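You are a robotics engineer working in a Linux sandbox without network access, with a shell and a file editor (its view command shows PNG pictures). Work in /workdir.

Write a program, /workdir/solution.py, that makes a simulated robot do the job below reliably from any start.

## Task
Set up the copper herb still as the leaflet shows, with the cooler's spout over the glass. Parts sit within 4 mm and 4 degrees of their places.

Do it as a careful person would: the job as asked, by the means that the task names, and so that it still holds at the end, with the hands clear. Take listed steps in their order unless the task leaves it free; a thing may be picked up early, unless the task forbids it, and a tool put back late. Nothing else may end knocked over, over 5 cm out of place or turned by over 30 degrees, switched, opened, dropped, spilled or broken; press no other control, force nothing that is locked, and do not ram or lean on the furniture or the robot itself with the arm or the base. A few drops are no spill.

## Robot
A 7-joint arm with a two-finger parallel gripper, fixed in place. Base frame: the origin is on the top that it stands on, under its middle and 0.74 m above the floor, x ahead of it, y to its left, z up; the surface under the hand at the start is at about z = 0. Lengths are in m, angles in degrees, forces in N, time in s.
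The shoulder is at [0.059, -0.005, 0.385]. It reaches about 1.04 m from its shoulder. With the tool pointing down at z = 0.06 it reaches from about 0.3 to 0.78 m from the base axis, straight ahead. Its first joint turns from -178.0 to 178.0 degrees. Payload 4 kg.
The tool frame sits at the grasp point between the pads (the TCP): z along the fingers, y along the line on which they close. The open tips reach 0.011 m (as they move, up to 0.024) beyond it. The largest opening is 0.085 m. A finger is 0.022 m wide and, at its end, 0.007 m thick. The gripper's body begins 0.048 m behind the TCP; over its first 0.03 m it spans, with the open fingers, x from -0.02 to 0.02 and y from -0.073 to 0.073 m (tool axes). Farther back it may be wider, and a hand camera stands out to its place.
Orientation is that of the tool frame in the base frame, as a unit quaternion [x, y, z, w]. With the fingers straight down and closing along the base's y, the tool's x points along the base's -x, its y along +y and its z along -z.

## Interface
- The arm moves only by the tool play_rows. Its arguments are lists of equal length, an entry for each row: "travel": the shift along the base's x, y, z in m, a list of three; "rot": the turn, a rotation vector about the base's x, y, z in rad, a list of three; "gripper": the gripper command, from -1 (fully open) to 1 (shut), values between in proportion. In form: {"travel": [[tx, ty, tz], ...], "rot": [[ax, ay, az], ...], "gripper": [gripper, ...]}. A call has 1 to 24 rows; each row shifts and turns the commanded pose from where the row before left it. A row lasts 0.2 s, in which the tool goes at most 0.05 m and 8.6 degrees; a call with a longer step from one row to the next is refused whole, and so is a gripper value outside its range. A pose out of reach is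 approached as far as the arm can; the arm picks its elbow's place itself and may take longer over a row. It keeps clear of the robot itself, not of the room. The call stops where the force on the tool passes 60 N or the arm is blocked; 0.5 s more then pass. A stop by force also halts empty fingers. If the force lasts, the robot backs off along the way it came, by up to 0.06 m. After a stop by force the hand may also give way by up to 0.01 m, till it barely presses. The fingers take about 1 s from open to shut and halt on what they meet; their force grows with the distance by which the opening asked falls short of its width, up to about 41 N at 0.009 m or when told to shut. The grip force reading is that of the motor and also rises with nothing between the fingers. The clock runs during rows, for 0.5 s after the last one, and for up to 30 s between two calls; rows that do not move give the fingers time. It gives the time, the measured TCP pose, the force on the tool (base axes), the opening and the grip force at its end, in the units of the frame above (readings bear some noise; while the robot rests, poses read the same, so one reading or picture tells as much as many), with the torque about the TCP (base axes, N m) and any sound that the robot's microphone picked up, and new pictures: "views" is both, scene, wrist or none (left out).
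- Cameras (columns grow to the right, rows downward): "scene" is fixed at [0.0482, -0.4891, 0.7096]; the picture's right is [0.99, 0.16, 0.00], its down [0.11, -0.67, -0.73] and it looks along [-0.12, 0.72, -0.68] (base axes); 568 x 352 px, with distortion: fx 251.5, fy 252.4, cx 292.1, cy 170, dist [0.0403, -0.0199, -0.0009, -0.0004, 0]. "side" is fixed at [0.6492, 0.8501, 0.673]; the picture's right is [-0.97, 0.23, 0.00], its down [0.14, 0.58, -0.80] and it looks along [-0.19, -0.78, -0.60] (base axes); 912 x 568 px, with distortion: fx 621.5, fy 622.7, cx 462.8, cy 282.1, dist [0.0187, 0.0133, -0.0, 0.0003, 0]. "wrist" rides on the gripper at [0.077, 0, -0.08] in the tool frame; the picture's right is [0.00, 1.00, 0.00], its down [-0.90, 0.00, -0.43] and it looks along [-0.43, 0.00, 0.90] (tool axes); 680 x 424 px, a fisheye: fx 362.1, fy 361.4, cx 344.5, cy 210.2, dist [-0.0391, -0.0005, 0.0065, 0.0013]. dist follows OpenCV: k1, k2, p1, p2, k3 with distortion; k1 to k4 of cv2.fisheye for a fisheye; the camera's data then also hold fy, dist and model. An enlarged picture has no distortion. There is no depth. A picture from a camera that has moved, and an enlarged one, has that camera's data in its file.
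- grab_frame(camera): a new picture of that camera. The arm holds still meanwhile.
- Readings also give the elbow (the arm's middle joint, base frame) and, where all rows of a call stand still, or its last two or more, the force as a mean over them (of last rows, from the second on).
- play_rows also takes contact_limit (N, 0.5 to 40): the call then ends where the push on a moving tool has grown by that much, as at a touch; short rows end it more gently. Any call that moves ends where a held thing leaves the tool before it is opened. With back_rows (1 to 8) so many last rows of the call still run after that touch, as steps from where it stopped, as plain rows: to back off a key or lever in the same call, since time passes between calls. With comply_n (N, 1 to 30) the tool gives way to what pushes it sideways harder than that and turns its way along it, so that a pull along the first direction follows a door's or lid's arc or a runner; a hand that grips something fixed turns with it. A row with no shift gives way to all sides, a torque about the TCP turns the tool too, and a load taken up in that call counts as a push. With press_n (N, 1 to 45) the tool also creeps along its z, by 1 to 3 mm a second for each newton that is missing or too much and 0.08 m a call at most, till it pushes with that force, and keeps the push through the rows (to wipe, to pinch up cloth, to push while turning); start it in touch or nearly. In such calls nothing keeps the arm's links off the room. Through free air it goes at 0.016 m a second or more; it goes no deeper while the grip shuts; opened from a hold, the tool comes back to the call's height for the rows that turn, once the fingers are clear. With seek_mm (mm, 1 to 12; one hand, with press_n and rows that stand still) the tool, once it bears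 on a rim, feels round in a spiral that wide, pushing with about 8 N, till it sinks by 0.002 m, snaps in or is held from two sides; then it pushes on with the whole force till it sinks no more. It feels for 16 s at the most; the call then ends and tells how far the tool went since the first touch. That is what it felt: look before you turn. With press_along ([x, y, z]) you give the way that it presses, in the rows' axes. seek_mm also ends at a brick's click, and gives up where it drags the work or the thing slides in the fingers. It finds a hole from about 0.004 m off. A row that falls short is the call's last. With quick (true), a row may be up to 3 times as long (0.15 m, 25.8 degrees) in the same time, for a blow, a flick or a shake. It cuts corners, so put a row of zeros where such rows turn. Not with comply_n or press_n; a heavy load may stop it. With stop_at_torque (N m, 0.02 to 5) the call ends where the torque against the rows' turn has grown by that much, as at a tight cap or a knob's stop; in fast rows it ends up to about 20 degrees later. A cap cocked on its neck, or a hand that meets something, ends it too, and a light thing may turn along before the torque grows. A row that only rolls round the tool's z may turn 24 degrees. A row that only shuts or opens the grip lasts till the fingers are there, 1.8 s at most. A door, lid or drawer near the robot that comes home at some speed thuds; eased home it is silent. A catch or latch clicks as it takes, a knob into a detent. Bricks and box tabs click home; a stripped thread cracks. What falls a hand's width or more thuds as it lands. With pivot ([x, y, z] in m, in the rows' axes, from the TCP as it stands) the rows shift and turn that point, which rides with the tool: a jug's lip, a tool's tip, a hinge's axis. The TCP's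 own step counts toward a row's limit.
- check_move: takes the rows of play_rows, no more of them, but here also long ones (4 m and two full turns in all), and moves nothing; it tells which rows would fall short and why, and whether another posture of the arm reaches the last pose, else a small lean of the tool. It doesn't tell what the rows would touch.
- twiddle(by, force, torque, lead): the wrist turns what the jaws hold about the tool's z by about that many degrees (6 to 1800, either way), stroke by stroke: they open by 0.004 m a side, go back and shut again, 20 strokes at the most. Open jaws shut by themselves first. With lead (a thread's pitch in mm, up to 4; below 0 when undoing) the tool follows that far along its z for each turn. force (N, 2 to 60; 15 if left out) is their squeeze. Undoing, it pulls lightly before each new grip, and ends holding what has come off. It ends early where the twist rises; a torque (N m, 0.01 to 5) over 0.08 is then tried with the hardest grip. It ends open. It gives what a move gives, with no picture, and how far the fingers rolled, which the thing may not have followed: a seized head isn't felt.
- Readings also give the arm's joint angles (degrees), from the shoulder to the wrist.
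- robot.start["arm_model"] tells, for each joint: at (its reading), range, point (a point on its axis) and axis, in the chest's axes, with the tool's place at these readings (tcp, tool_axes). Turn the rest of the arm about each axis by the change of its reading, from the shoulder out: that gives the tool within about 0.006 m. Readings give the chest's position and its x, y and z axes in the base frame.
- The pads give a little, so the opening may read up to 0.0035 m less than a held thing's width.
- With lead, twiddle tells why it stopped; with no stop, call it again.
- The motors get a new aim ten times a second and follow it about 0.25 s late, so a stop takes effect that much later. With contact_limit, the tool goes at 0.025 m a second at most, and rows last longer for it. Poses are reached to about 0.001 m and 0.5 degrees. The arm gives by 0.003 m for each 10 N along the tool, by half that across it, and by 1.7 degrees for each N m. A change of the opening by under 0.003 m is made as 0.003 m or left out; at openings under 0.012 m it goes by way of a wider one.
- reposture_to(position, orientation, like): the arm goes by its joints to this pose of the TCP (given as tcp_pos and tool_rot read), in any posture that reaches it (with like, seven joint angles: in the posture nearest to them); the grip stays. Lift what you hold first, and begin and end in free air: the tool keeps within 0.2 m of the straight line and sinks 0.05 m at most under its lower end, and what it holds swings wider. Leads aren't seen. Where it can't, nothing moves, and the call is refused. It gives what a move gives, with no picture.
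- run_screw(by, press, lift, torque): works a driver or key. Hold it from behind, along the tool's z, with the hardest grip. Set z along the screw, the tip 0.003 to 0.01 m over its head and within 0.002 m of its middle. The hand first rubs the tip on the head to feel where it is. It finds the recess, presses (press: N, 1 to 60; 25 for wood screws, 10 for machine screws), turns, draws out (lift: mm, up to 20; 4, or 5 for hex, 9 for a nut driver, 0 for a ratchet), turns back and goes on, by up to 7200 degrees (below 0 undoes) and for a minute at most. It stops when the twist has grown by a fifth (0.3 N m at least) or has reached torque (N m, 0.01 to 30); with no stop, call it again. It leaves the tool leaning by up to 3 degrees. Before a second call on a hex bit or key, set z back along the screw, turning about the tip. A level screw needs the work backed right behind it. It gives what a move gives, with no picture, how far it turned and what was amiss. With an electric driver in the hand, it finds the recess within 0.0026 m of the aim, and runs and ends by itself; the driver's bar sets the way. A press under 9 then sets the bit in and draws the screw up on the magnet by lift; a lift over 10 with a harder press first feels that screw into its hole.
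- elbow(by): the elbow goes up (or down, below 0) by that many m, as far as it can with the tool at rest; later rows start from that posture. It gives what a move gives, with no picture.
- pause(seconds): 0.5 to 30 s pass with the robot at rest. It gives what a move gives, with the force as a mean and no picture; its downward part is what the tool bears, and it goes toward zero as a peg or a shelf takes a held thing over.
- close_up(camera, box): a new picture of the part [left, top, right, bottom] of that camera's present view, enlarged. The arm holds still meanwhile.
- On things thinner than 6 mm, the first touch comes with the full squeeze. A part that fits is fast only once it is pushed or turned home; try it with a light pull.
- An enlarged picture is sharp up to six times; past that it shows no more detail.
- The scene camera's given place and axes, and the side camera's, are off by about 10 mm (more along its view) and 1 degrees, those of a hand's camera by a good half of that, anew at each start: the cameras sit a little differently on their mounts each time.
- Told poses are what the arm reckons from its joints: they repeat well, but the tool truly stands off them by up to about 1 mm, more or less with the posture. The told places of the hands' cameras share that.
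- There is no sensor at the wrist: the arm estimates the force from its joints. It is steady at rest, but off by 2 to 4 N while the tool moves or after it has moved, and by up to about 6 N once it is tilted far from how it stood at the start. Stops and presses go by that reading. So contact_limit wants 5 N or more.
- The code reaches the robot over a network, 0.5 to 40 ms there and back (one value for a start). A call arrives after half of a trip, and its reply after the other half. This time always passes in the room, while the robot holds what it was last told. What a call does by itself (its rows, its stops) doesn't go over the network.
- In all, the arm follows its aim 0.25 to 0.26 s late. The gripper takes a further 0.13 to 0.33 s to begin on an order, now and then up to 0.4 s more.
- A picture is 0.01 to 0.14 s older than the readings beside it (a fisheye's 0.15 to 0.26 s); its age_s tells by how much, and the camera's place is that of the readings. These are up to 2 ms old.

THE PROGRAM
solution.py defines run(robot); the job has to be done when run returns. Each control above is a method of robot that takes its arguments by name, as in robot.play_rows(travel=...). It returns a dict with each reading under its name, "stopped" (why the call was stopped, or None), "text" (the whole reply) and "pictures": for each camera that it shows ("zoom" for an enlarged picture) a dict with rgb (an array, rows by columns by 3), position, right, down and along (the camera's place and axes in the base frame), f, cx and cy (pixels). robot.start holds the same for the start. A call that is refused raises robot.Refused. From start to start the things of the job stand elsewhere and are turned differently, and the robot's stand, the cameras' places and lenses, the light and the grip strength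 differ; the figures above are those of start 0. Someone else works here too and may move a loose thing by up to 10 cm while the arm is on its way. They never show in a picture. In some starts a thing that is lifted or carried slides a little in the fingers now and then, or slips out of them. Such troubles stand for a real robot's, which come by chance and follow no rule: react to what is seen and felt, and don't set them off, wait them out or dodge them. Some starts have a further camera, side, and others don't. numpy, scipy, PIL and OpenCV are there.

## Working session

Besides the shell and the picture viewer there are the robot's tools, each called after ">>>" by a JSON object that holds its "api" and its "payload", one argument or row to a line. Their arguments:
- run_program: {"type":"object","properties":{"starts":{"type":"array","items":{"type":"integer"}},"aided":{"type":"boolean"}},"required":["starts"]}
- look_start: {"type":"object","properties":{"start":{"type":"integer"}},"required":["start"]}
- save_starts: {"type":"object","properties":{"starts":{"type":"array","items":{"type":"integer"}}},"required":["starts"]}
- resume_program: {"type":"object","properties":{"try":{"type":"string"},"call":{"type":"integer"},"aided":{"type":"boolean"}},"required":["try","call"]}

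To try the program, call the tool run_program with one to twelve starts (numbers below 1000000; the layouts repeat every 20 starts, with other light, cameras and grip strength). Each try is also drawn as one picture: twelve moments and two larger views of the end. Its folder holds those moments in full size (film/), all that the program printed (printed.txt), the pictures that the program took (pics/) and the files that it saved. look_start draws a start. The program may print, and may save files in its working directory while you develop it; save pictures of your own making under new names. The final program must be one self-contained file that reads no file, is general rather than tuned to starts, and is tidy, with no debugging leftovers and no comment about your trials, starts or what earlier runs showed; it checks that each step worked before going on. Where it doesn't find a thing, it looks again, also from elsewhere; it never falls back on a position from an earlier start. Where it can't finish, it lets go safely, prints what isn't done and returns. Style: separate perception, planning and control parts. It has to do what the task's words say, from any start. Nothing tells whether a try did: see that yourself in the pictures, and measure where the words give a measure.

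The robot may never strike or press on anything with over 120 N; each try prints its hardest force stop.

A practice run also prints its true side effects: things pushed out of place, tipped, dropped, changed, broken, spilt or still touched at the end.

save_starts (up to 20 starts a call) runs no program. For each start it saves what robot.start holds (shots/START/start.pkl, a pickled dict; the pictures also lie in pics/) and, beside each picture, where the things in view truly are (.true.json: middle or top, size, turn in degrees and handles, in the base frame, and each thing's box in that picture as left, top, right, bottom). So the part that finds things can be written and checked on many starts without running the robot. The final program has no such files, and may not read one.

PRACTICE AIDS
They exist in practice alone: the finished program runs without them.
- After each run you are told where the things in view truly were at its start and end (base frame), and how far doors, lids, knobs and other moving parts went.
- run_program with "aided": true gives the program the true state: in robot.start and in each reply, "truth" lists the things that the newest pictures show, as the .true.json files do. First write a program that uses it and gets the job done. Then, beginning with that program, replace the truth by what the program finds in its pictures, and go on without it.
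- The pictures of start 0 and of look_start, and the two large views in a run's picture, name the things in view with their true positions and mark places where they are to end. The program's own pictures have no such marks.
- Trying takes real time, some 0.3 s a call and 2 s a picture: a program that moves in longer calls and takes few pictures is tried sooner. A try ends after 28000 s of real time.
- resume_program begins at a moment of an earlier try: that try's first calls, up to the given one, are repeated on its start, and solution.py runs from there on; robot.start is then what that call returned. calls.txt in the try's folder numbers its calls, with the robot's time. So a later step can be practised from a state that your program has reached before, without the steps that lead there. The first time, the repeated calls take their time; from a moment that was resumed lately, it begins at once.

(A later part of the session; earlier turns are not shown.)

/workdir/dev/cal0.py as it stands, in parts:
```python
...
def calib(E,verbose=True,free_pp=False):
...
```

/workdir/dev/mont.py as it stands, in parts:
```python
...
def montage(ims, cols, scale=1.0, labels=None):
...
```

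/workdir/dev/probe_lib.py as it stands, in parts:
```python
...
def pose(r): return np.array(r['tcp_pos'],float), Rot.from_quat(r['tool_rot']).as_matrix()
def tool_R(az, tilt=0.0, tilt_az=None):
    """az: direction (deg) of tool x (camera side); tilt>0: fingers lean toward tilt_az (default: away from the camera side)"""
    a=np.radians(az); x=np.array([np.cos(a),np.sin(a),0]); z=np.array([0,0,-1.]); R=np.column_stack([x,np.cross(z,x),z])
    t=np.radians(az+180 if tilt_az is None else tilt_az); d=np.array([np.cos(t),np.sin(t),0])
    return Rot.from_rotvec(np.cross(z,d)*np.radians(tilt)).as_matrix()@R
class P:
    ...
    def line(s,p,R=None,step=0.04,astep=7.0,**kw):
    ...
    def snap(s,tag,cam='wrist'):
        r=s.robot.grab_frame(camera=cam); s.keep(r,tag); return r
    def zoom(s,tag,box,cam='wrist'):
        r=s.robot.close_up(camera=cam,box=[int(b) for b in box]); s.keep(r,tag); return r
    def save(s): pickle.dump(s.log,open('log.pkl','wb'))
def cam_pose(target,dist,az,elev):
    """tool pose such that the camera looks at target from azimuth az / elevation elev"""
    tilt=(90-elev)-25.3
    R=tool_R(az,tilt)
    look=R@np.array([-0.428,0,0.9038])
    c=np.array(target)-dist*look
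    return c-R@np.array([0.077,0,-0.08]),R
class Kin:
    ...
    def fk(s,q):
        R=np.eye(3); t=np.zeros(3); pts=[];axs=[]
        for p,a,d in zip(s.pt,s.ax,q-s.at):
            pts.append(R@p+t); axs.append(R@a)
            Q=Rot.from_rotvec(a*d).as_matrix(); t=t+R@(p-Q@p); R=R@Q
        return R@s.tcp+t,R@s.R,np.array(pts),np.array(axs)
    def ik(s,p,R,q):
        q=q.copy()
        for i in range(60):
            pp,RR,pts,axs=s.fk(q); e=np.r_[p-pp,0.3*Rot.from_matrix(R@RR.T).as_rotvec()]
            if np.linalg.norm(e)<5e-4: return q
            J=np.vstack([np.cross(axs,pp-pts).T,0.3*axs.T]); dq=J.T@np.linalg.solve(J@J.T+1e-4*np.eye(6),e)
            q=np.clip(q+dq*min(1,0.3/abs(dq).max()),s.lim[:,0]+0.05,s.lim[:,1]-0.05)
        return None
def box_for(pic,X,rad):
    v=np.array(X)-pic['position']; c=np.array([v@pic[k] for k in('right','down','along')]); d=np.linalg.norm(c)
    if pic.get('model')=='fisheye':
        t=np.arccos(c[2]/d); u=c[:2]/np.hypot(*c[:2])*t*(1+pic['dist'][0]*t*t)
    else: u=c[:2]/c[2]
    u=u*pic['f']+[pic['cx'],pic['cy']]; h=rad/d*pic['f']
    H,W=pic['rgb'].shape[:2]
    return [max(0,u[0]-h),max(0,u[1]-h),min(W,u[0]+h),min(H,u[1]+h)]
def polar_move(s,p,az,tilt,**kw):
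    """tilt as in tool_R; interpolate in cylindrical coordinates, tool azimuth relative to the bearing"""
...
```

```bash
cd /workdir; sed -e 's/rot \[[^]]*\]//' -e 's/F .*//' runs/004_start3/printed.txt | head -32;  sed -e 's/rot \[[^]]*\]//' -e 's/F .*//' runs/004_start16/printed.txt | head -24
```

```text
cal 0.0008 t 2.4 p [0.4435, -0.2369, 0.32]  q [-7.2, 26.2, 36.5, 93.7, -16.8, 65.7, -73.7] 
cal 0.0013 t 5.5 p [0.4416, -0.2371, 0.3199]  q [-21.3, 23.7, 15.1, 93.5, -6.4, 63.6, 6.5] 
cal 0.0005 t 8.7 p [0.4432, -0.2367, 0.3202]  q [-35.6, 23.9, -5.3, 92.8, 2.4, 63.4, 87.4] 
cal 0.0004 t 13.1 p [0.5282, -0.2889, 0.3]  q [-23.0, 21.1, 11.9, 114.8, -29.8, 10.5, 29.1] 
cal 0.0012 t 15.2 p [0.3571, -0.1839, 0.301]  q [-11.2, 24.4, 28.7, 100.7, -9.6, 72.8, 11.4] 
cal 0.0012 t 18.0 p [0.5013, -0.0916, 0.2991]  q [4.4, 29.9, 39.6, 95.8, -34.9, 70.0, -54.8] 
cal 0.0015 t 22.8 p [0.338, -0.3528, 0.2988]  q [-31.1, 27.0, 15.5, 94.9, 9.4, 61.5, 78.6] 
cal 0.0010 t 30.3 p [0.3965, -0.2995, 0.2992]  q [15.9, 45.6, 67.8, 95.0, -12.7, 63.4, -82.8] 
cal 0.0009 t 37.5 p [0.4781, -0.1669, 0.2992]  q [-73.2, 43.4, -55.5, 92.2, 4.9, 62.0, 92.0] 
bigring 32 none
bigring 50 none
bigring 85 none
bigring 115 none
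cradle 32 0.0004 t 46.0 p [0.4773, -0.3379, 0.1929]  q [-51.4, 63.0, -4.3, 50.4, -15.7, 93.4, -35.0] 
cradle 50 0.0014 t 51.8 p [0.5407, -0.1956, 0.2062]  q [-26.2, 50.4, -15.1, 69.9, 17.1, 76.0, 12.3] 
cradle 85 0.0007 t 57.9 p [0.4699, -0.2223, 0.2124]  q [-64.1, 52.6, -48.7, 84.4, 20.8, 67.8, 109.8] 
cradle 115 0.0009 t 64.0 p [0.3848, -0.2577, 0.1991]  q [-105.7, 59.5, -52.9, 112.3, -10.3, 34.8, 110.0] 
smallring 32 none
smallring 50 none
smallring 85 none
smallring 115 none
spirit burner 32 none
spirit burner 50 none
spirit burner 85 0.0007 t 71.4 p [0.4208, 0.0115, 0.1681]  q [-11.8, 38.0, -42.5, 127.2, -109.6, -48.3, 34.4] 
spirit burner 115 none
iron pot stand 32 none
iron pot stand 50 0.0009 t 76.8 p [0.3861, 0.0419, 0.1694]  q [-36.9, 54.7, -65.4, 112.5, -134.5, -62.5, 112.4] 
iron pot stand 85 0.0111 t 84.3 p [0.3436, 0.0462, 0.2696]  q [-34.3, 92.2, -137.6, 125.5, -119.2, -117.5, 175.4] 
iron pot stand 115 none
copper still pot 32 0.0007 t 93.9 p [0.5523, -0.0643, 0.1741]  q [-55.2, 79.8, -80.7, 78.0, -134.9, -77.5, 83.0] 
copper still pot 50 0.0412 t 101.3 p [0.5326, 0.1041, 0.2697]  q [-11.6, 73.8, -95.4, 75.6, -105.6, -117.2, 175.5] 
copper still pot 85 0.0017 t 109.5 p [0.5289, 0.0948, 0.1935]  q [-9.3, 58.3, -62.4, 92.8, -113.8, -83.2, 27.8] 
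cal 0.0011 t 8.4 p [0.4901, 0.1306, 0.319]  q [54.9, 32.2, 59.8, 94.8, -29.5, 70.1, -62.0] 
cal 0.0011 t 11.6 p [0.4901, 0.1312, 0.3209]  q [42.1, 26.0, 36.9, 93.9, -16.4, 65.6, 16.1] 
cal 0.0007 t 14.7 p [0.4911, 0.1306, 0.3195]  q [26.8, 23.9, 14.5, 93.2, -6.4, 63.9, 96.3] 
cal 0.0012 t 18.8 p [0.5854, 0.159, 0.3]  q [34.1, 21.6, 22.9, 115.4, -46.7, 12.8, 44.5] 
cal 0.0015 t 21.0 p [0.3959, 0.1028, 0.3004]  q [49.3, 28.4, 47.4, 100.8, -17.4, 75.1, 20.9] 
cal 0.0009 t 23.7 p [0.4199, 0.2698, 0.2992]  q [63.5, 36.0, 59.0, 95.9, -44.3, 77.7, -45.6] 
cal 0.0010 t 28.2 p [0.5088, -0.025, 0.2995]  q [28.2, 28.6, 31.8, 95.2, 0.7, 60.9, 87.2] 
cal 0.0007 t 35.6 p [0.5064, 0.0545, 0.2996]  q [68.4, 55.9, 84.0, 95.0, -28.3, 69.2, -68.1] 
cal 0.0009 t 42.5 p [0.462, 0.2041, 0.3002]  q [-5.1, 32.9, -20.2, 92.5, -19.8, 65.4, 114.0] 
bigring 32 none
bigring 50 none
bigring 85 none
bigring 115 none
cradle 32 0.0014 t 51.6 p [0.6128, 0.0749, 0.1936]  q [3.4, 57.9, 24.0, 64.9, -46.1, 85.8, -39.5] 
cradle 50 0.0007 t 57.4 p [0.6278, 0.2289, 0.2055]  q [27.4, 65.9, 21.5, 35.0, -18.1, 96.2, 6.5] 
cradle 85 0.0009 t 63.3 p [0.5698, 0.1809, 0.2118]  q [4.0, 45.6, -7.7, 79.4, -16.5, 60.8, 111.3] 
cradle 115 0.0012 t 70.5 p [0.4605, 0.2162, 0.2]  q [23.0, 52.0, -47.8, 133.6, -71.9, -81.9, 19.5] 
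smallring 32 none
smallring 50 none
smallring 85 none
smallring 115 none
spirit burner 32 none
spirit burner 50 none
spirit burner 85 0.0005 t 74.8 p [0.349, 0.1752, 0.1665]  q [10.0, 44.3, -57.3, 130.9, -103.6, -59.1, 24.9] 
```

```bash
cd /workdir; cat > dev/t_sim.py <<'E'
import pickle, numpy as np, re, sys
exec(open('dev/probe_lib.py').read())
np.set_printoptions(precision=1,suppress=True,linewidth=200)
class Fake:
    def __init__(s,st,W): s.start=st; s.K=Kin(st); s.q=np.radians(st['joint angles']); s.W=W
    def play_rows(s,travel,rot,gripper):
        p,R,_,_=s.K.fk(s.q)
        for t,w in zip(travel,rot):
            for k in range(2):
                p=p+np.array(t)/2; R=Rot.from_rotvec(np.array(w)/2).as_matrix()@R
                for i in range(3):
                    pp,RR,pts,axs=s.K.fk(s.q); e=np.r_[p-pp,Rot.from_matrix(R@RR.T).as_rotvec()]
                    J=np.vstack([np.cross(axs,pp-pts).T,axs.T]); s.q=s.q+s.W*(J.T@np.linalg.solve(J*s.W@J.T+1e-6*np.eye(6),e))
        return {'tcp_pos':p,'tool_rot':Rot.from_matrix(R).as_quat(),'joint angles':np.degrees(s.q),'stopped':None}
for n,B in((3,[0.429,-0.228]),(16,[0.567,0.154])):
    st=pickle.load(open(f'shots/{n}/start.pkl','rb'))
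    Q=[eval(re.search(r'q (\[[^]]*\])',l).group(1)) for l in open(f'runs/004_start{n}/printed.txt') if l.startswith('cal')]
    f=Fake(st,np.ones(7)); s=P(f); b=np.degrees(np.arctan2(B[1],B[0]-0.06))
    def at(r,bb,z): return np.array([0.06+r*np.cos(np.radians(bb)),r*np.sin(np.radians(bb)),z])
    for q,(r,db,z,rho,tilt) in zip(Q,((0.45,0,0.32,-90,0),(0.45,0,0.32,0,0),(0.45,0,0.32,90,0),(0.55,0,0.30,0,-35),(0.35,0,0.3,0,15),(0.45,20,0.3,-90,15),(0.45,-20,0.3,90,15),(0.45,-10,0.3,-90,-30),(0.45,10,0.3,90,-30))):
        polar_move(s,at(r,b+db,z),b+db+rho,tilt); print(np.array(q),np.degrees(f.q)-q); f.q=np.radians(q)
E
python3 dev/t_sim.py
```

```text
[ -7.2  26.2  36.5  93.7 -16.8  65.7 -73.7] [ 0.3 -0.1  0.3  0.2 -0.  -0.1 -0.1]
[-21.3  23.7  15.1  93.5  -6.4  63.6   6.5] [ 0.   0.2  0.1 -0.3 -0.3  0.2  0.2]
[-35.6  23.9  -5.3  92.8   2.4  63.4  87.4] [-0.1 -0.3  0.1  0.4 -0.2 -0.3  0.9]
[-23.   21.1  11.9 114.8 -29.8  10.5  29.1] [ 0.9  0.2  1.  -0.4  0.5  0.6 -1.6]
[-11.2  24.4  28.7 100.7  -9.6  72.8  11.4] [ 0.5  0.   1.2  0.3 -0.8 -0.2  2. ]
[  4.4  29.9  39.6  95.8 -34.9  70.  -54.8] [-0.6  0.2 -0.4 -0.8  0.2  1.  -1. ]
[-31.1  27.   15.5  94.9   9.4  61.5  78.6] [-0.1  0.2  0.4 -0.3 -1.   0.1  1.8]
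[ 15.9  45.6  67.8  95.  -12.7  63.4 -82.8] [-1.  -1.6 -1.9  0.1  1.5 -0.2 -1.7]
[-73.2  43.4 -55.5  92.2   4.9  62.   92. ] [  8.4  -5.9  17.1  -0.1 -14.    0.9  13. ]
[ 54.9  32.2  59.8  94.8 -29.5  70.1 -62. ] [ 0.2  0.3  0.6 -0.3 -0.2  0.4  0.6]
[ 42.1  26.   36.9  93.9 -16.4  65.6  16.1] [-0.6  0.1 -0.5  0.  -0.4  0.  -0.4]
[26.8 23.9 14.5 93.2 -6.4 63.9 96.3] [ 0.6 -0.5  1.   0.5 -0.6 -0.5  1.3]
[ 34.1  21.6  22.9 115.4 -46.7  12.8  44.5] [-0.1  0.5  0.5 -0.5 -1.6  1.2  1.3]
[ 49.3  28.4  47.4 100.8 -17.4  75.1  20.9] [ 0.  -1.1 -0.9  0.6  1.1 -0.8 -0.6]
[ 63.5  36.   59.   95.9 -44.3  77.7 -45.6] [-0.4  0.1 -0.   0.3 -1.  -0.3  0.2]
[28.2 28.6 31.8 95.2  0.7 60.9 87.2] [ 0.2 -1.1  0.7  1.5 -0.7 -1.5  1.4]
[ 68.4  55.9  84.   95.  -28.3  69.2 -68.1] [ 0.1 -1.3 -0.7  0.9 -0.  -1.9 -0.1]
[ -5.1  32.9 -20.2  92.5 -19.8  65.4 114. ] [ 8.4 -2.4 14.6  2.7 -9.5  1.3  9.1]
```

```bash
cd /workdir
cat >> dev/probe_lib.py <<'E'
wrap=lambda a:(a+180)%360-180
def nice_ik(K,p,R):
    b=np.arctan2(p[1],p[0]-0.06); rho=np.radians(wrap(np.degrees(np.arctan2(R[1,1],R[0,1])-b)+90))
    q=K.ik(p,R,np.array([b,0.6,0,1.5,0,1.0,np.clip(rho,-2.8,2.8)]))
    if q is None or q[3]>2.45 or abs(q[5])>1.95 or abs(q[2])>1.3 or abs(q[6])>2.85 or abs(q[4])>2: return None
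    return q
def goto(s,K,p,R,safe=0.27):
    p=np.array(p,float); p0,R0=pose(s.r)
    if p0[2]<safe-0.005: s.line([p0[0],p0[1],safe])
    up=np.array([p[0],p[1],max(p[2],safe)]); q=nice_ik(K,up,R)
    if q is None: return False
    try: s.r=s.robot.reposture_to(position=up.tolist(),orientation=Rot.from_matrix(R).as_quat().tolist(),like=np.degrees(q).tolist())
    except s.robot.Refused as e: print('refused',e); return False
    print('  dq',(np.array(s.r['joint angles'])-np.degrees(q)).round(0),np.degrees(q).round(0),s.r['time'])
    if up[2]>p[2]+0.002: s.line(p,R)
    return True
E
cat dev/probe_lib.py > solution.py; cat >> solution.py <<'E'
def run(robot):
    s=P(robot); K=Kin(robot.start); T={t['name']:t for t in robot.start['truth']}
    try:
      B=np.array(T['still base']['centre']); b=np.degrees(np.arctan2(B[1],B[0]-0.06))
      def at(r,bb,z): return np.array([0.06+r*np.cos(np.radians(bb)),r*np.sin(np.radians(bb)),z])
      for r,db,z,rho,tilt in ((0.45,0,0.32,-90,0),(0.45,0,0.32,0,0),(0.45,0,0.32,90,0),(0.6,0,0.30,0,-35),(0.35,0,0.3,0,15),(0.45,20,0.3,-90,15),(0.45,-20,0.3,90,15),(0.45,-10,0.3,-90,-30),(0.45,10,0.3,90,-30)):
        goto(s,K,at(r,b+db,z),tool_R(b+db+rho,tilt)); r=s.snap('cal'); T.update({t['name']:t for t in r['truth']})
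      items=[]
      for n,t in T.items():
        c=np.array(t['centre'])
        if n=='still base':
            u=np.array([np.cos(np.radians(t['yaw'])),np.sin(np.radians(t['yaw'])),0]); c[2]=0
            items+=[('bigring',c-0.088*u+[0,0,0.015],0.06),('cradle',c+0.048*u+[0,0,0.065],0.08),('smallring',c+0.11*u+[0,0,0.015],0.05)]
        elif n in('spirit burner','iron pot stand','copper still pot','herb basket','copper onion dome','liqueur glass','copper cooler','swan neck pipe'):
            items.append((n,c,0.68*max(t['size'])))
      for n,c,rad in items:
        bb=np.degrees(np.arctan2(c[1],c[0]-0.06))
        if np.hypot(*c[:2])<0.3: continue
        used=[]
        for elev in (28,50,85):
            best=None
            for rho in range(-150,151,30):
              for dist in (0.25,0.29,0.33,0.38):
                p,R=cam_pose(c,dist,bb+rho,elev)
                if p[2]<0.165 or np.hypot(p[0]-0.03,p[1]-0.1)<0.3: continue
                L=np.array(T['leaflet']['centre']) if 'leaflet' in T else np.array([9,9,0])
                if min(np.linalg.norm((p-k*R[:,2]+j*R[:,0]-L)[:2]) for k in(0,0.1,0.2,0.3) for j in (0,0.1))<0.27: continue
                if nice_ik(K,p,R) is None or nice_ik(K,np.r_[p[:2],max(0.27,p[2])],R) is None: continue
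                sc=min([abs(wrap(rho-u)) for u in used]+[90])-abs(rho)*0.1-dist*300
                if best is None or sc>best[0]: best=(sc,rho,p,R)
                break
            if best is None: print(n,elev,'none'); continue
            _,rho,p,R=best; used.append(rho)
            if goto(s,K,p,R):
                r=s.snap(n); s.zoom(n,box_for(r['pictures']['wrist'],c,rad))
    finally: s.save()
E
```

```text
(no output)
```

>>> {"api": "run_program", "payload": {
  "starts": [3,0],
  "aided": true
}}

```text
start 3: the program ran to its end; ended at 367 s after 176 calls; force stops 0; side effects: none; picture: runs/005_start3/film.png
truly, at the start (base frame, m): still base middle [0.429, -0.228, 0.058], turned 35.0 degrees; spirit burner middle [0.431, -0.008, 0.02], turned -43.0 degrees; iron pot stand middle [0.317, 0.062, 0.029], turned 100.0 degrees; copper still pot middle [0.532, 0.072, 0.047], turned -55.0 degrees; herb basket middle [0.366, 0.2, 0.022], turned 147.0 degrees; copper onion dome middle [0.748, -0.403, 0.044], turned -125.0 degrees; liqueur glass middle [0.58, -0.282, 0.034], turned -156.0 degrees; copper cooler middle [0.758, -0.225, 0.053], turned -92.0 degrees; swan neck pipe middle [0.644, -0.098, 0.074], turned -60.0 degrees; pipe rest middle [0.644, -0.098, 0.04], turned -60.0 degrees; leaflet middle [0.809, 0.087, 0.133], turned -50.0 degrees
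truly, at the end (base frame, m): still base middle [0.429, -0.228, 0.058], turned 35.0 degrees; spirit burner middle [0.431, -0.008, 0.02], turned -43.0 degrees; iron pot stand middle [0.317, 0.062, 0.029], turned 100.0 degrees; copper still pot middle [0.532, 0.072, 0.047], turned -55.0 degrees; herb basket middle [0.366, 0.2, 0.022], turned 147.0 degrees; copper onion dome middle [0.748, -0.403, 0.044], turned -125.0 degrees; liqueur glass middle [0.58, -0.282, 0.034], turned -156.0 degrees; copper cooler middle [0.758, -0.225, 0.053], turned -92.0 degrees; swan neck pipe middle [0.644, -0.098, 0.074], turned -60.0 degrees; pipe rest middle [0.644, -0.098, 0.04], turned -60.0 degrees; leaflet middle [0.809, 0.087, 0.133], turned -50.0 degrees
 3.  0. -2.  0.  1.] [-94.  47. -10.  73. -19.  86. -42.] 67.2
  dq [ 0.  0.  1. -0. -0.  0.  0.] [-43.  43.   0.  70.  -0.  82.   0.] 72.7
  dq [-1.  0. -1. -0.  0.  0. -0.] [-68.  27. -11. 104. -18.  57. 116.] 81.5
  dq [ 0. -0.  1.  0. -1. -0.  1.] [-53.  63.  -7.  38. -16. 109. -39.] 92.3
  dq [-1. -0. -1.  0.  1.  0. -1.] [-18.  44.   3.  68.   4.  82.  23.] 98.5
  dq [-1. -0. -2.  0.  1. -0. -1.] [-42.  38.  -7.  82. -12.  74. 135.] 106.9
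  dq [ 0. -0.  1. -0. -0.  0.  0.] [-64.  55. -10.  56. -20.  93. -50.] 118.9
  dq [-0.  0. -1. -0.  1.  0. -0.] [-20.  56.   1.  44.  -1.  95.   0.] 124.5
  dq [-1.  0. -2. -0.  1. -0. -1.] [-40.  35. -10.  88. -16.  63. 111.] 133.2
  dq [ 0.  0.  0. -0. -0.  0.  0.] [-35.  62.  -6.  40. -13. 110. -32.] 143.0
  dq [-0.  0. -1. -0.  0.  0. -0.] [20. 31.  5. 93.  8. 67. 39.] 149.7
  dq [-0.  0. -1. -0.  0.  0. -0.] [-11.  33.  -4.  91.  -6.  74. 159.] 158.9
  dq [ 0. -0.  1.  0. -1. -0.  1.] [ 33.  51.   4.  64.   6. 101.  13.] 169.5
  dq [ 0. -0.  1. -0. -0.  0.  1.] [-13.  20.  -5. 112.  -8.  60. -33.] 174.9
  dq [-1.  0. -1. -0.  1. -0. -1.] [-11.  18.  -7. 118. -13.  60. 146.] 186.6
  dq [ 1.  0.  2. -0. -1.  1.  1.] [-34.  50. -11.  67. -21.  86. -50.] 199.6
  dq [-0. -0. -0.  0.  0.  0. -0.] [30. 33.  7. 89. 12. 62. 69.] 208.7
  dq [ 1.  0.  1. -0. -1.  0.  1.] [  30.   34.   10.   90.   16.   62. -111.] 220.9
  dq [-1. -0. -3. -0.  2.  0. -1.] [ 67.  61.   8.  43.  12. 108.  32.] 230.8
  dq [ 1. -0.  1.  0. -1.  0.  1.] [  3.  23.  -7. 107. -13.  56. -59.] 238.5
  dq [-1.  0. -2.  0.  1. -0. -1.] [ 23.  32.  -4.  93.  -6.  74. 160.] 252.5
  dq [ 0. -0.  1. -0. -1.  0.  0.] [-61.  65. -15.  34. -24.  79. -91.] 268.4
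  dq [-0.  0. -1. -1.  1.  1. -0.] [-23.  59.   5.  36.   5.  73. 144.] 283.6
  dq [ 0.  0.  0. -0. -1.  0.  0.] [-30.  58.   1.  41.  -1.  61.   0.] 294.5
  dq [ 1. -0.  3. -0. -2.  1.  1.] [-63.  66. -11.  31. -22. 101. -62.] 300.4
  dq [-2. -0. -2.  0.  2. -0. -1.] [-16.  30.   6.  94.   9.  44. 137.] 313.6
  dq [ 0.  0.  0. -0. -1.  0.  0.] [-29.  30.  -0.  97.   0.  33.   0.] 323.5
  dq [ 1. -0.  2.  0. -2.  0.  1.] [-51.  56. -16.  56. -25.  68. -86.] 331.2
  dq [ 1. -0.  2.  0. -2. -0.  1.] [ -26.   48.   -4.   60.   -7.   60. -141.] 337.3
  dq [-0. -0. -1.  0.  1.  0. -1.] [-18.  47.   0.  63.  -0.  49.   0.] 347.5
  dq [ 0.  0.  1. -0. -1.  0.  0.] [-40.  59. -12.  47. -23.  90. -64.] 353.7
  dq [-2. -0. -3.  0.  2.  0. -1.] [  8.  26.   7. 102.  10.  42. 131.] 366.5
swan neck pipe 85 none

start 0: the program ran to its end; ended at 303 s after 157 calls; force stops 0; side effects: none; picture: runs/005_start0/film.png
truly, at the start (base frame, m): still base middle [0.355, 0.136, 0.058], turned 127.0 degrees; spirit burner middle [0.512, 0.245, 0.02], turned -6.0 degrees; iron pot stand middle [0.684, 0.347, 0.029], turned -154.0 degrees; copper still pot middle [0.68, 0.142, 0.047], turned -151.0 degrees; herb basket middle [0.811, 0.286, 0.022], turned -132.0 degrees; copper onion dome middle [0.153, -0.149, 0.044], turned 145.0 degrees; liqueur glass middle [0.231, -0.259, 0.034], turned 147.0 degrees; copper cooler middle [0.391, -0.158, 0.053], turned -104.0 degrees; swan neck pipe middle [0.546, -0.008, 0.074], turned -136.0 degrees; pipe rest middle [0.546, -0.008, 0.04], turned -136.0 degrees
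truly, at the end (base frame, m): still base middle [0.355, 0.136, 0.058], turned 127.0 degrees; spirit burner middle [0.512, 0.245, 0.02], turned -6.0 degrees; iron pot stand middle [0.684, 0.347, 0.029], turned -154.0 degrees; copper still pot middle [0.68, 0.142, 0.047], turned -151.0 degrees; herb basket middle [0.811, 0.286, 0.022], turned -132.0 degrees; copper onion dome middle [0.153, -0.149, 0.044], turned 145.0 degrees; liqueur glass middle [0.231, -0.259, 0.034], turned 147.0 degrees; copper cooler middle [0.391, -0.158, 0.053], turned -104.0 degrees; swan neck pipe middle [0.546, -0.008, 0.074], turned -136.0 degrees; pipe rest middle [0.546, -0.008, 0.04], turned -136.0 degrees; leaflet middle [0.66, -0.216, 0.133], turned -138.0 degrees
-0.] 31.6
  dq [ 1.  0.  2. -0. -1.  0.  0.] [ 29.  27.  -8.  94. -13.  62. -75.] 36.1
  dq [-2. -0. -3. -0.  1.  0. -2.] [20. 26.  7. 95. 13. 62. 75.] 44.4
  dq [ 1.  0.  2. -0. -1. -0.  1.] [  42.   31.   13.   94.   24.   66. -118.] 54.7
  dq [-1.  0. -2. -0.  1. -1. -1.] [  7.  32. -13.  93. -24.  66. 118.] 67.2
  dq [-0. -0. -0. -0.  0.  0.  0.] [ 46.  59.   8.  47.  12. 106.  31.] 72.3
  dq [ 2.  0.  2. -0. -1.  0.  1.] [-26.  13.  -9. 124. -18.  45. -79.] 80.9
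  dq [-0. -0. -0.  0.  1. -0. -1.] [ 35.   7.  11. 134.  28.  27. -67.] 86.5
  dq [-0. -0. -1.  0.  0. -0. -0.] [ 33.  57.   1.  52.  -0. 108.   0.] 93.2
  dq [ 1. -0.  2.  0. -1.  0.  1.] [  2.  17.  -8. 117. -14.  53. -57.] 99.2
  dq [-2.  0. -2. -0.  1. -0. -2.] [  3.  18. -10. 118. -20.  53. 124.] 111.0
  dq [ 1. -0.  2.  0. -1.  0.  1.] [  8.  54.  -6.  57. -12. 102. -27.] 121.3
  dq [-1. -0. -2. -0.  1. -0. -1.] [56. 31.  2. 94.  4. 70. 18.] 126.6
  dq [-0.  0. -1. -0.  0.  0. -1.] [ 23.  24.  -7. 109. -13.  63. 142.] 135.9
  dq [-0.  0. -0. -0.  0.  0. -0.] [71. 58. 12. 49. 19. 95. 54.] 143.0
  dq [-0.  0. -0. -1.  0.  1.  0.] [ 29.  61.   1.  31.  -1. 102.   0.] 148.7
  dq [-0.  0. -0. -0.  0.  0.  0.] [  48.   38.   10.   82.   15.   65. -109.] 157.3
  dq [-1. -0. -3. -0.  2.  1. -1.] [68. 52. 17. 62. 25. 67. 82.] 170.0
  dq [ 1.  0.  2. -0. -2.  1.  1.] [  14.   54.   -5.   49.  -10.   74. -105.] 182.6
  dq [-0.  0. -0. -0.  0.  0. -0.] [29. 45.  0. 69. -0. 46.  0.] 190.8
  dq [-0. -0. -0.  0.  0. -0. -0.] [58. 44. 18. 80. 28. 61. 74.] 197.7
  dq [-1.  0. -1. -0.  1.  0. -0.] [28. 55.  7. 46.  9. 82. 78.] 202.4
  dq [-0.  0. -0. -0.  0.  0.  0.] [13. 35. -0. 88. -0. 37.  0.] 209.4
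  dq [-0.  0. -1. -0.  1.  0. -0.] [55. 66. 16. 32. 22. 82. 89.] 216.9
  dq [ 1. -0.  2. -0. -1.  0.  1.] [  12.   57.   -3.   42.   -7.   70. -141.] 231.7
  dq [-0.  0. -1. -0.  1.  0. -0.] [21. 59.  1. 38. -1. 62.  0.] 242.2
  dq [ 1. -0.  2.  0. -2.  0.  1.] [-74.  57.  -3.  50.  -7. 108. -15.] 249.4
  dq [ 4. -0.  4. -0. -0.  0.  0.] [-92.   8.  -8. 130. -20.  43. -78.] 256.0
  dq [-1.  0. -1. -0.  0. -0. -1.] [-92.  10. -12. 130. -28.  41. 105.] 268.4
  dq [ 1. -0.  1.  0. -1. -0.  1.] [-57.  50.  -7.  66. -14.  95. -32.] 278.5
  dq [-2.  0. -2. -0.  1.  0. -1.] [  4.  14.   8. 122.  19.  44.  85.] 287.3
copper cooler 85 none
  dq [-0. -0. -0.  0.  0. -0.  0.] [ 24.  63.  10.  38.  15. 107.  43.] 294.2
  dq [-2. -0. -2. -0.  1. -0. -1.] [ 15.  19.   7. 114.  12.  37. 131.] 301.8
swan neck pipe 85 none
```

```bash
cd /workdir
cat > dev/t_v.py <<'E'
import pickle,sys,cv2,numpy as np
sys.path.insert(0,'dev'); from mont import montage; from cal0 import calib
for n in (3,0):
    L=pickle.load(open(f'runs/005_start{n}/log.pkl','rb'))
    E=[e for e in L if e['cam']=='wrist']
    calib(E[:10]);calib(E[10:24]); calib(E[24:]); x,_=calib(E); np.save(f'runs/005_start{n}/cal.npy',x)
    for tag in set(e['tag'] for e in L if e['cam']=='zoom'):
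        Z=[(i,e) for i,e in enumerate(L) if e['cam']=='zoom' and e['tag']==tag]
        cv2.imwrite(f'v/g{n}_{tag.split()[-1]}.jpg',montage([e['rgb'][...,::-1] for i,e in Z],3,1,[i for i,e in Z]),[1,93])
E
python3 dev/t_v.py; ls v
```

```text
10 views 797 of 2358 rms 0.4191929305802201 rot deg [-0.6112 -0.0146 -0.0121] t mm [6.6125 0.7663 1.5156] [] table z -1.7126598049264086
14 views 306 of 2452 rms 0.5325843270408612 rot deg [-0.7364 -0.0131  0.0474] t mm [6.589  0.7119 0.5105] [] table z -0.5086418694619649
18 views 947 of 4326 rms 0.4698554808114317 rot deg [-0.0949  0.0364 -0.0454] t mm [6.3057 3.3886 1.9583] [] table z 0.7453581034734535
42 views 4672 of 27590 rms 0.5088454631393958 rot deg [-0.543  -0.004  -0.0312] t mm [6.4642 1.3316 1.3565] [] table z -0.9129972365054112
10 views 903 of 2506 rms 0.41686285084568153 rot deg [ 0.0534 -0.033   0.5371] t mm [ 0.7999 -4.4219 -7.0242] [] table z -0.6100464835172015
14 views 348 of 2705 rms 0.4841542160524281 rot deg [-0.1909 -0.0007  0.5164] t mm [ 0.0763 -7.7686 -5.9218] [] table z -2.4079788370681143
14 views 238 of 1849 rms 0.44202154759964324 rot deg [-0.6462  0.1058  0.5964] t mm [ -1.4543  -7.5418 -11.057 ] [] table z 2.2760991667183927
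38 views 2974 of 20618 rms 0.5064983920475309 rot deg [ 0.0633 -0.0422  0.5702] t mm [ 0.6444 -4.8935 -6.1031] [] table z -1.0758147853449362
a.jpg
g0_basket.jpg
g0_bigring.jpg
g0_burner.jpg
g0_cooler.jpg
g0_cradle.jpg
g0_glass.jpg
g0_pipe.jpg
g0_pot.jpg
g0_smallring.jpg
g0_stand.jpg
g3_basket.jpg
g3_bigring.jpg
g3_burner.jpg
g3_cooler.jpg
g3_cradle.jpg
g3_dome.jpg
g3_glass.jpg
g3_pipe.jpg
g3_pot.jpg
g3_smallring.jpg
g3_stand.jpg
scene_0.jpg
scene_18.jpg
scene_9.jpg
side_0.jpg
side_12.jpg
side_16.jpg
side_4.jpg
side_8.jpg
wrist_0.jpg
wrist_18.jpg
wrist_9.jpg
```

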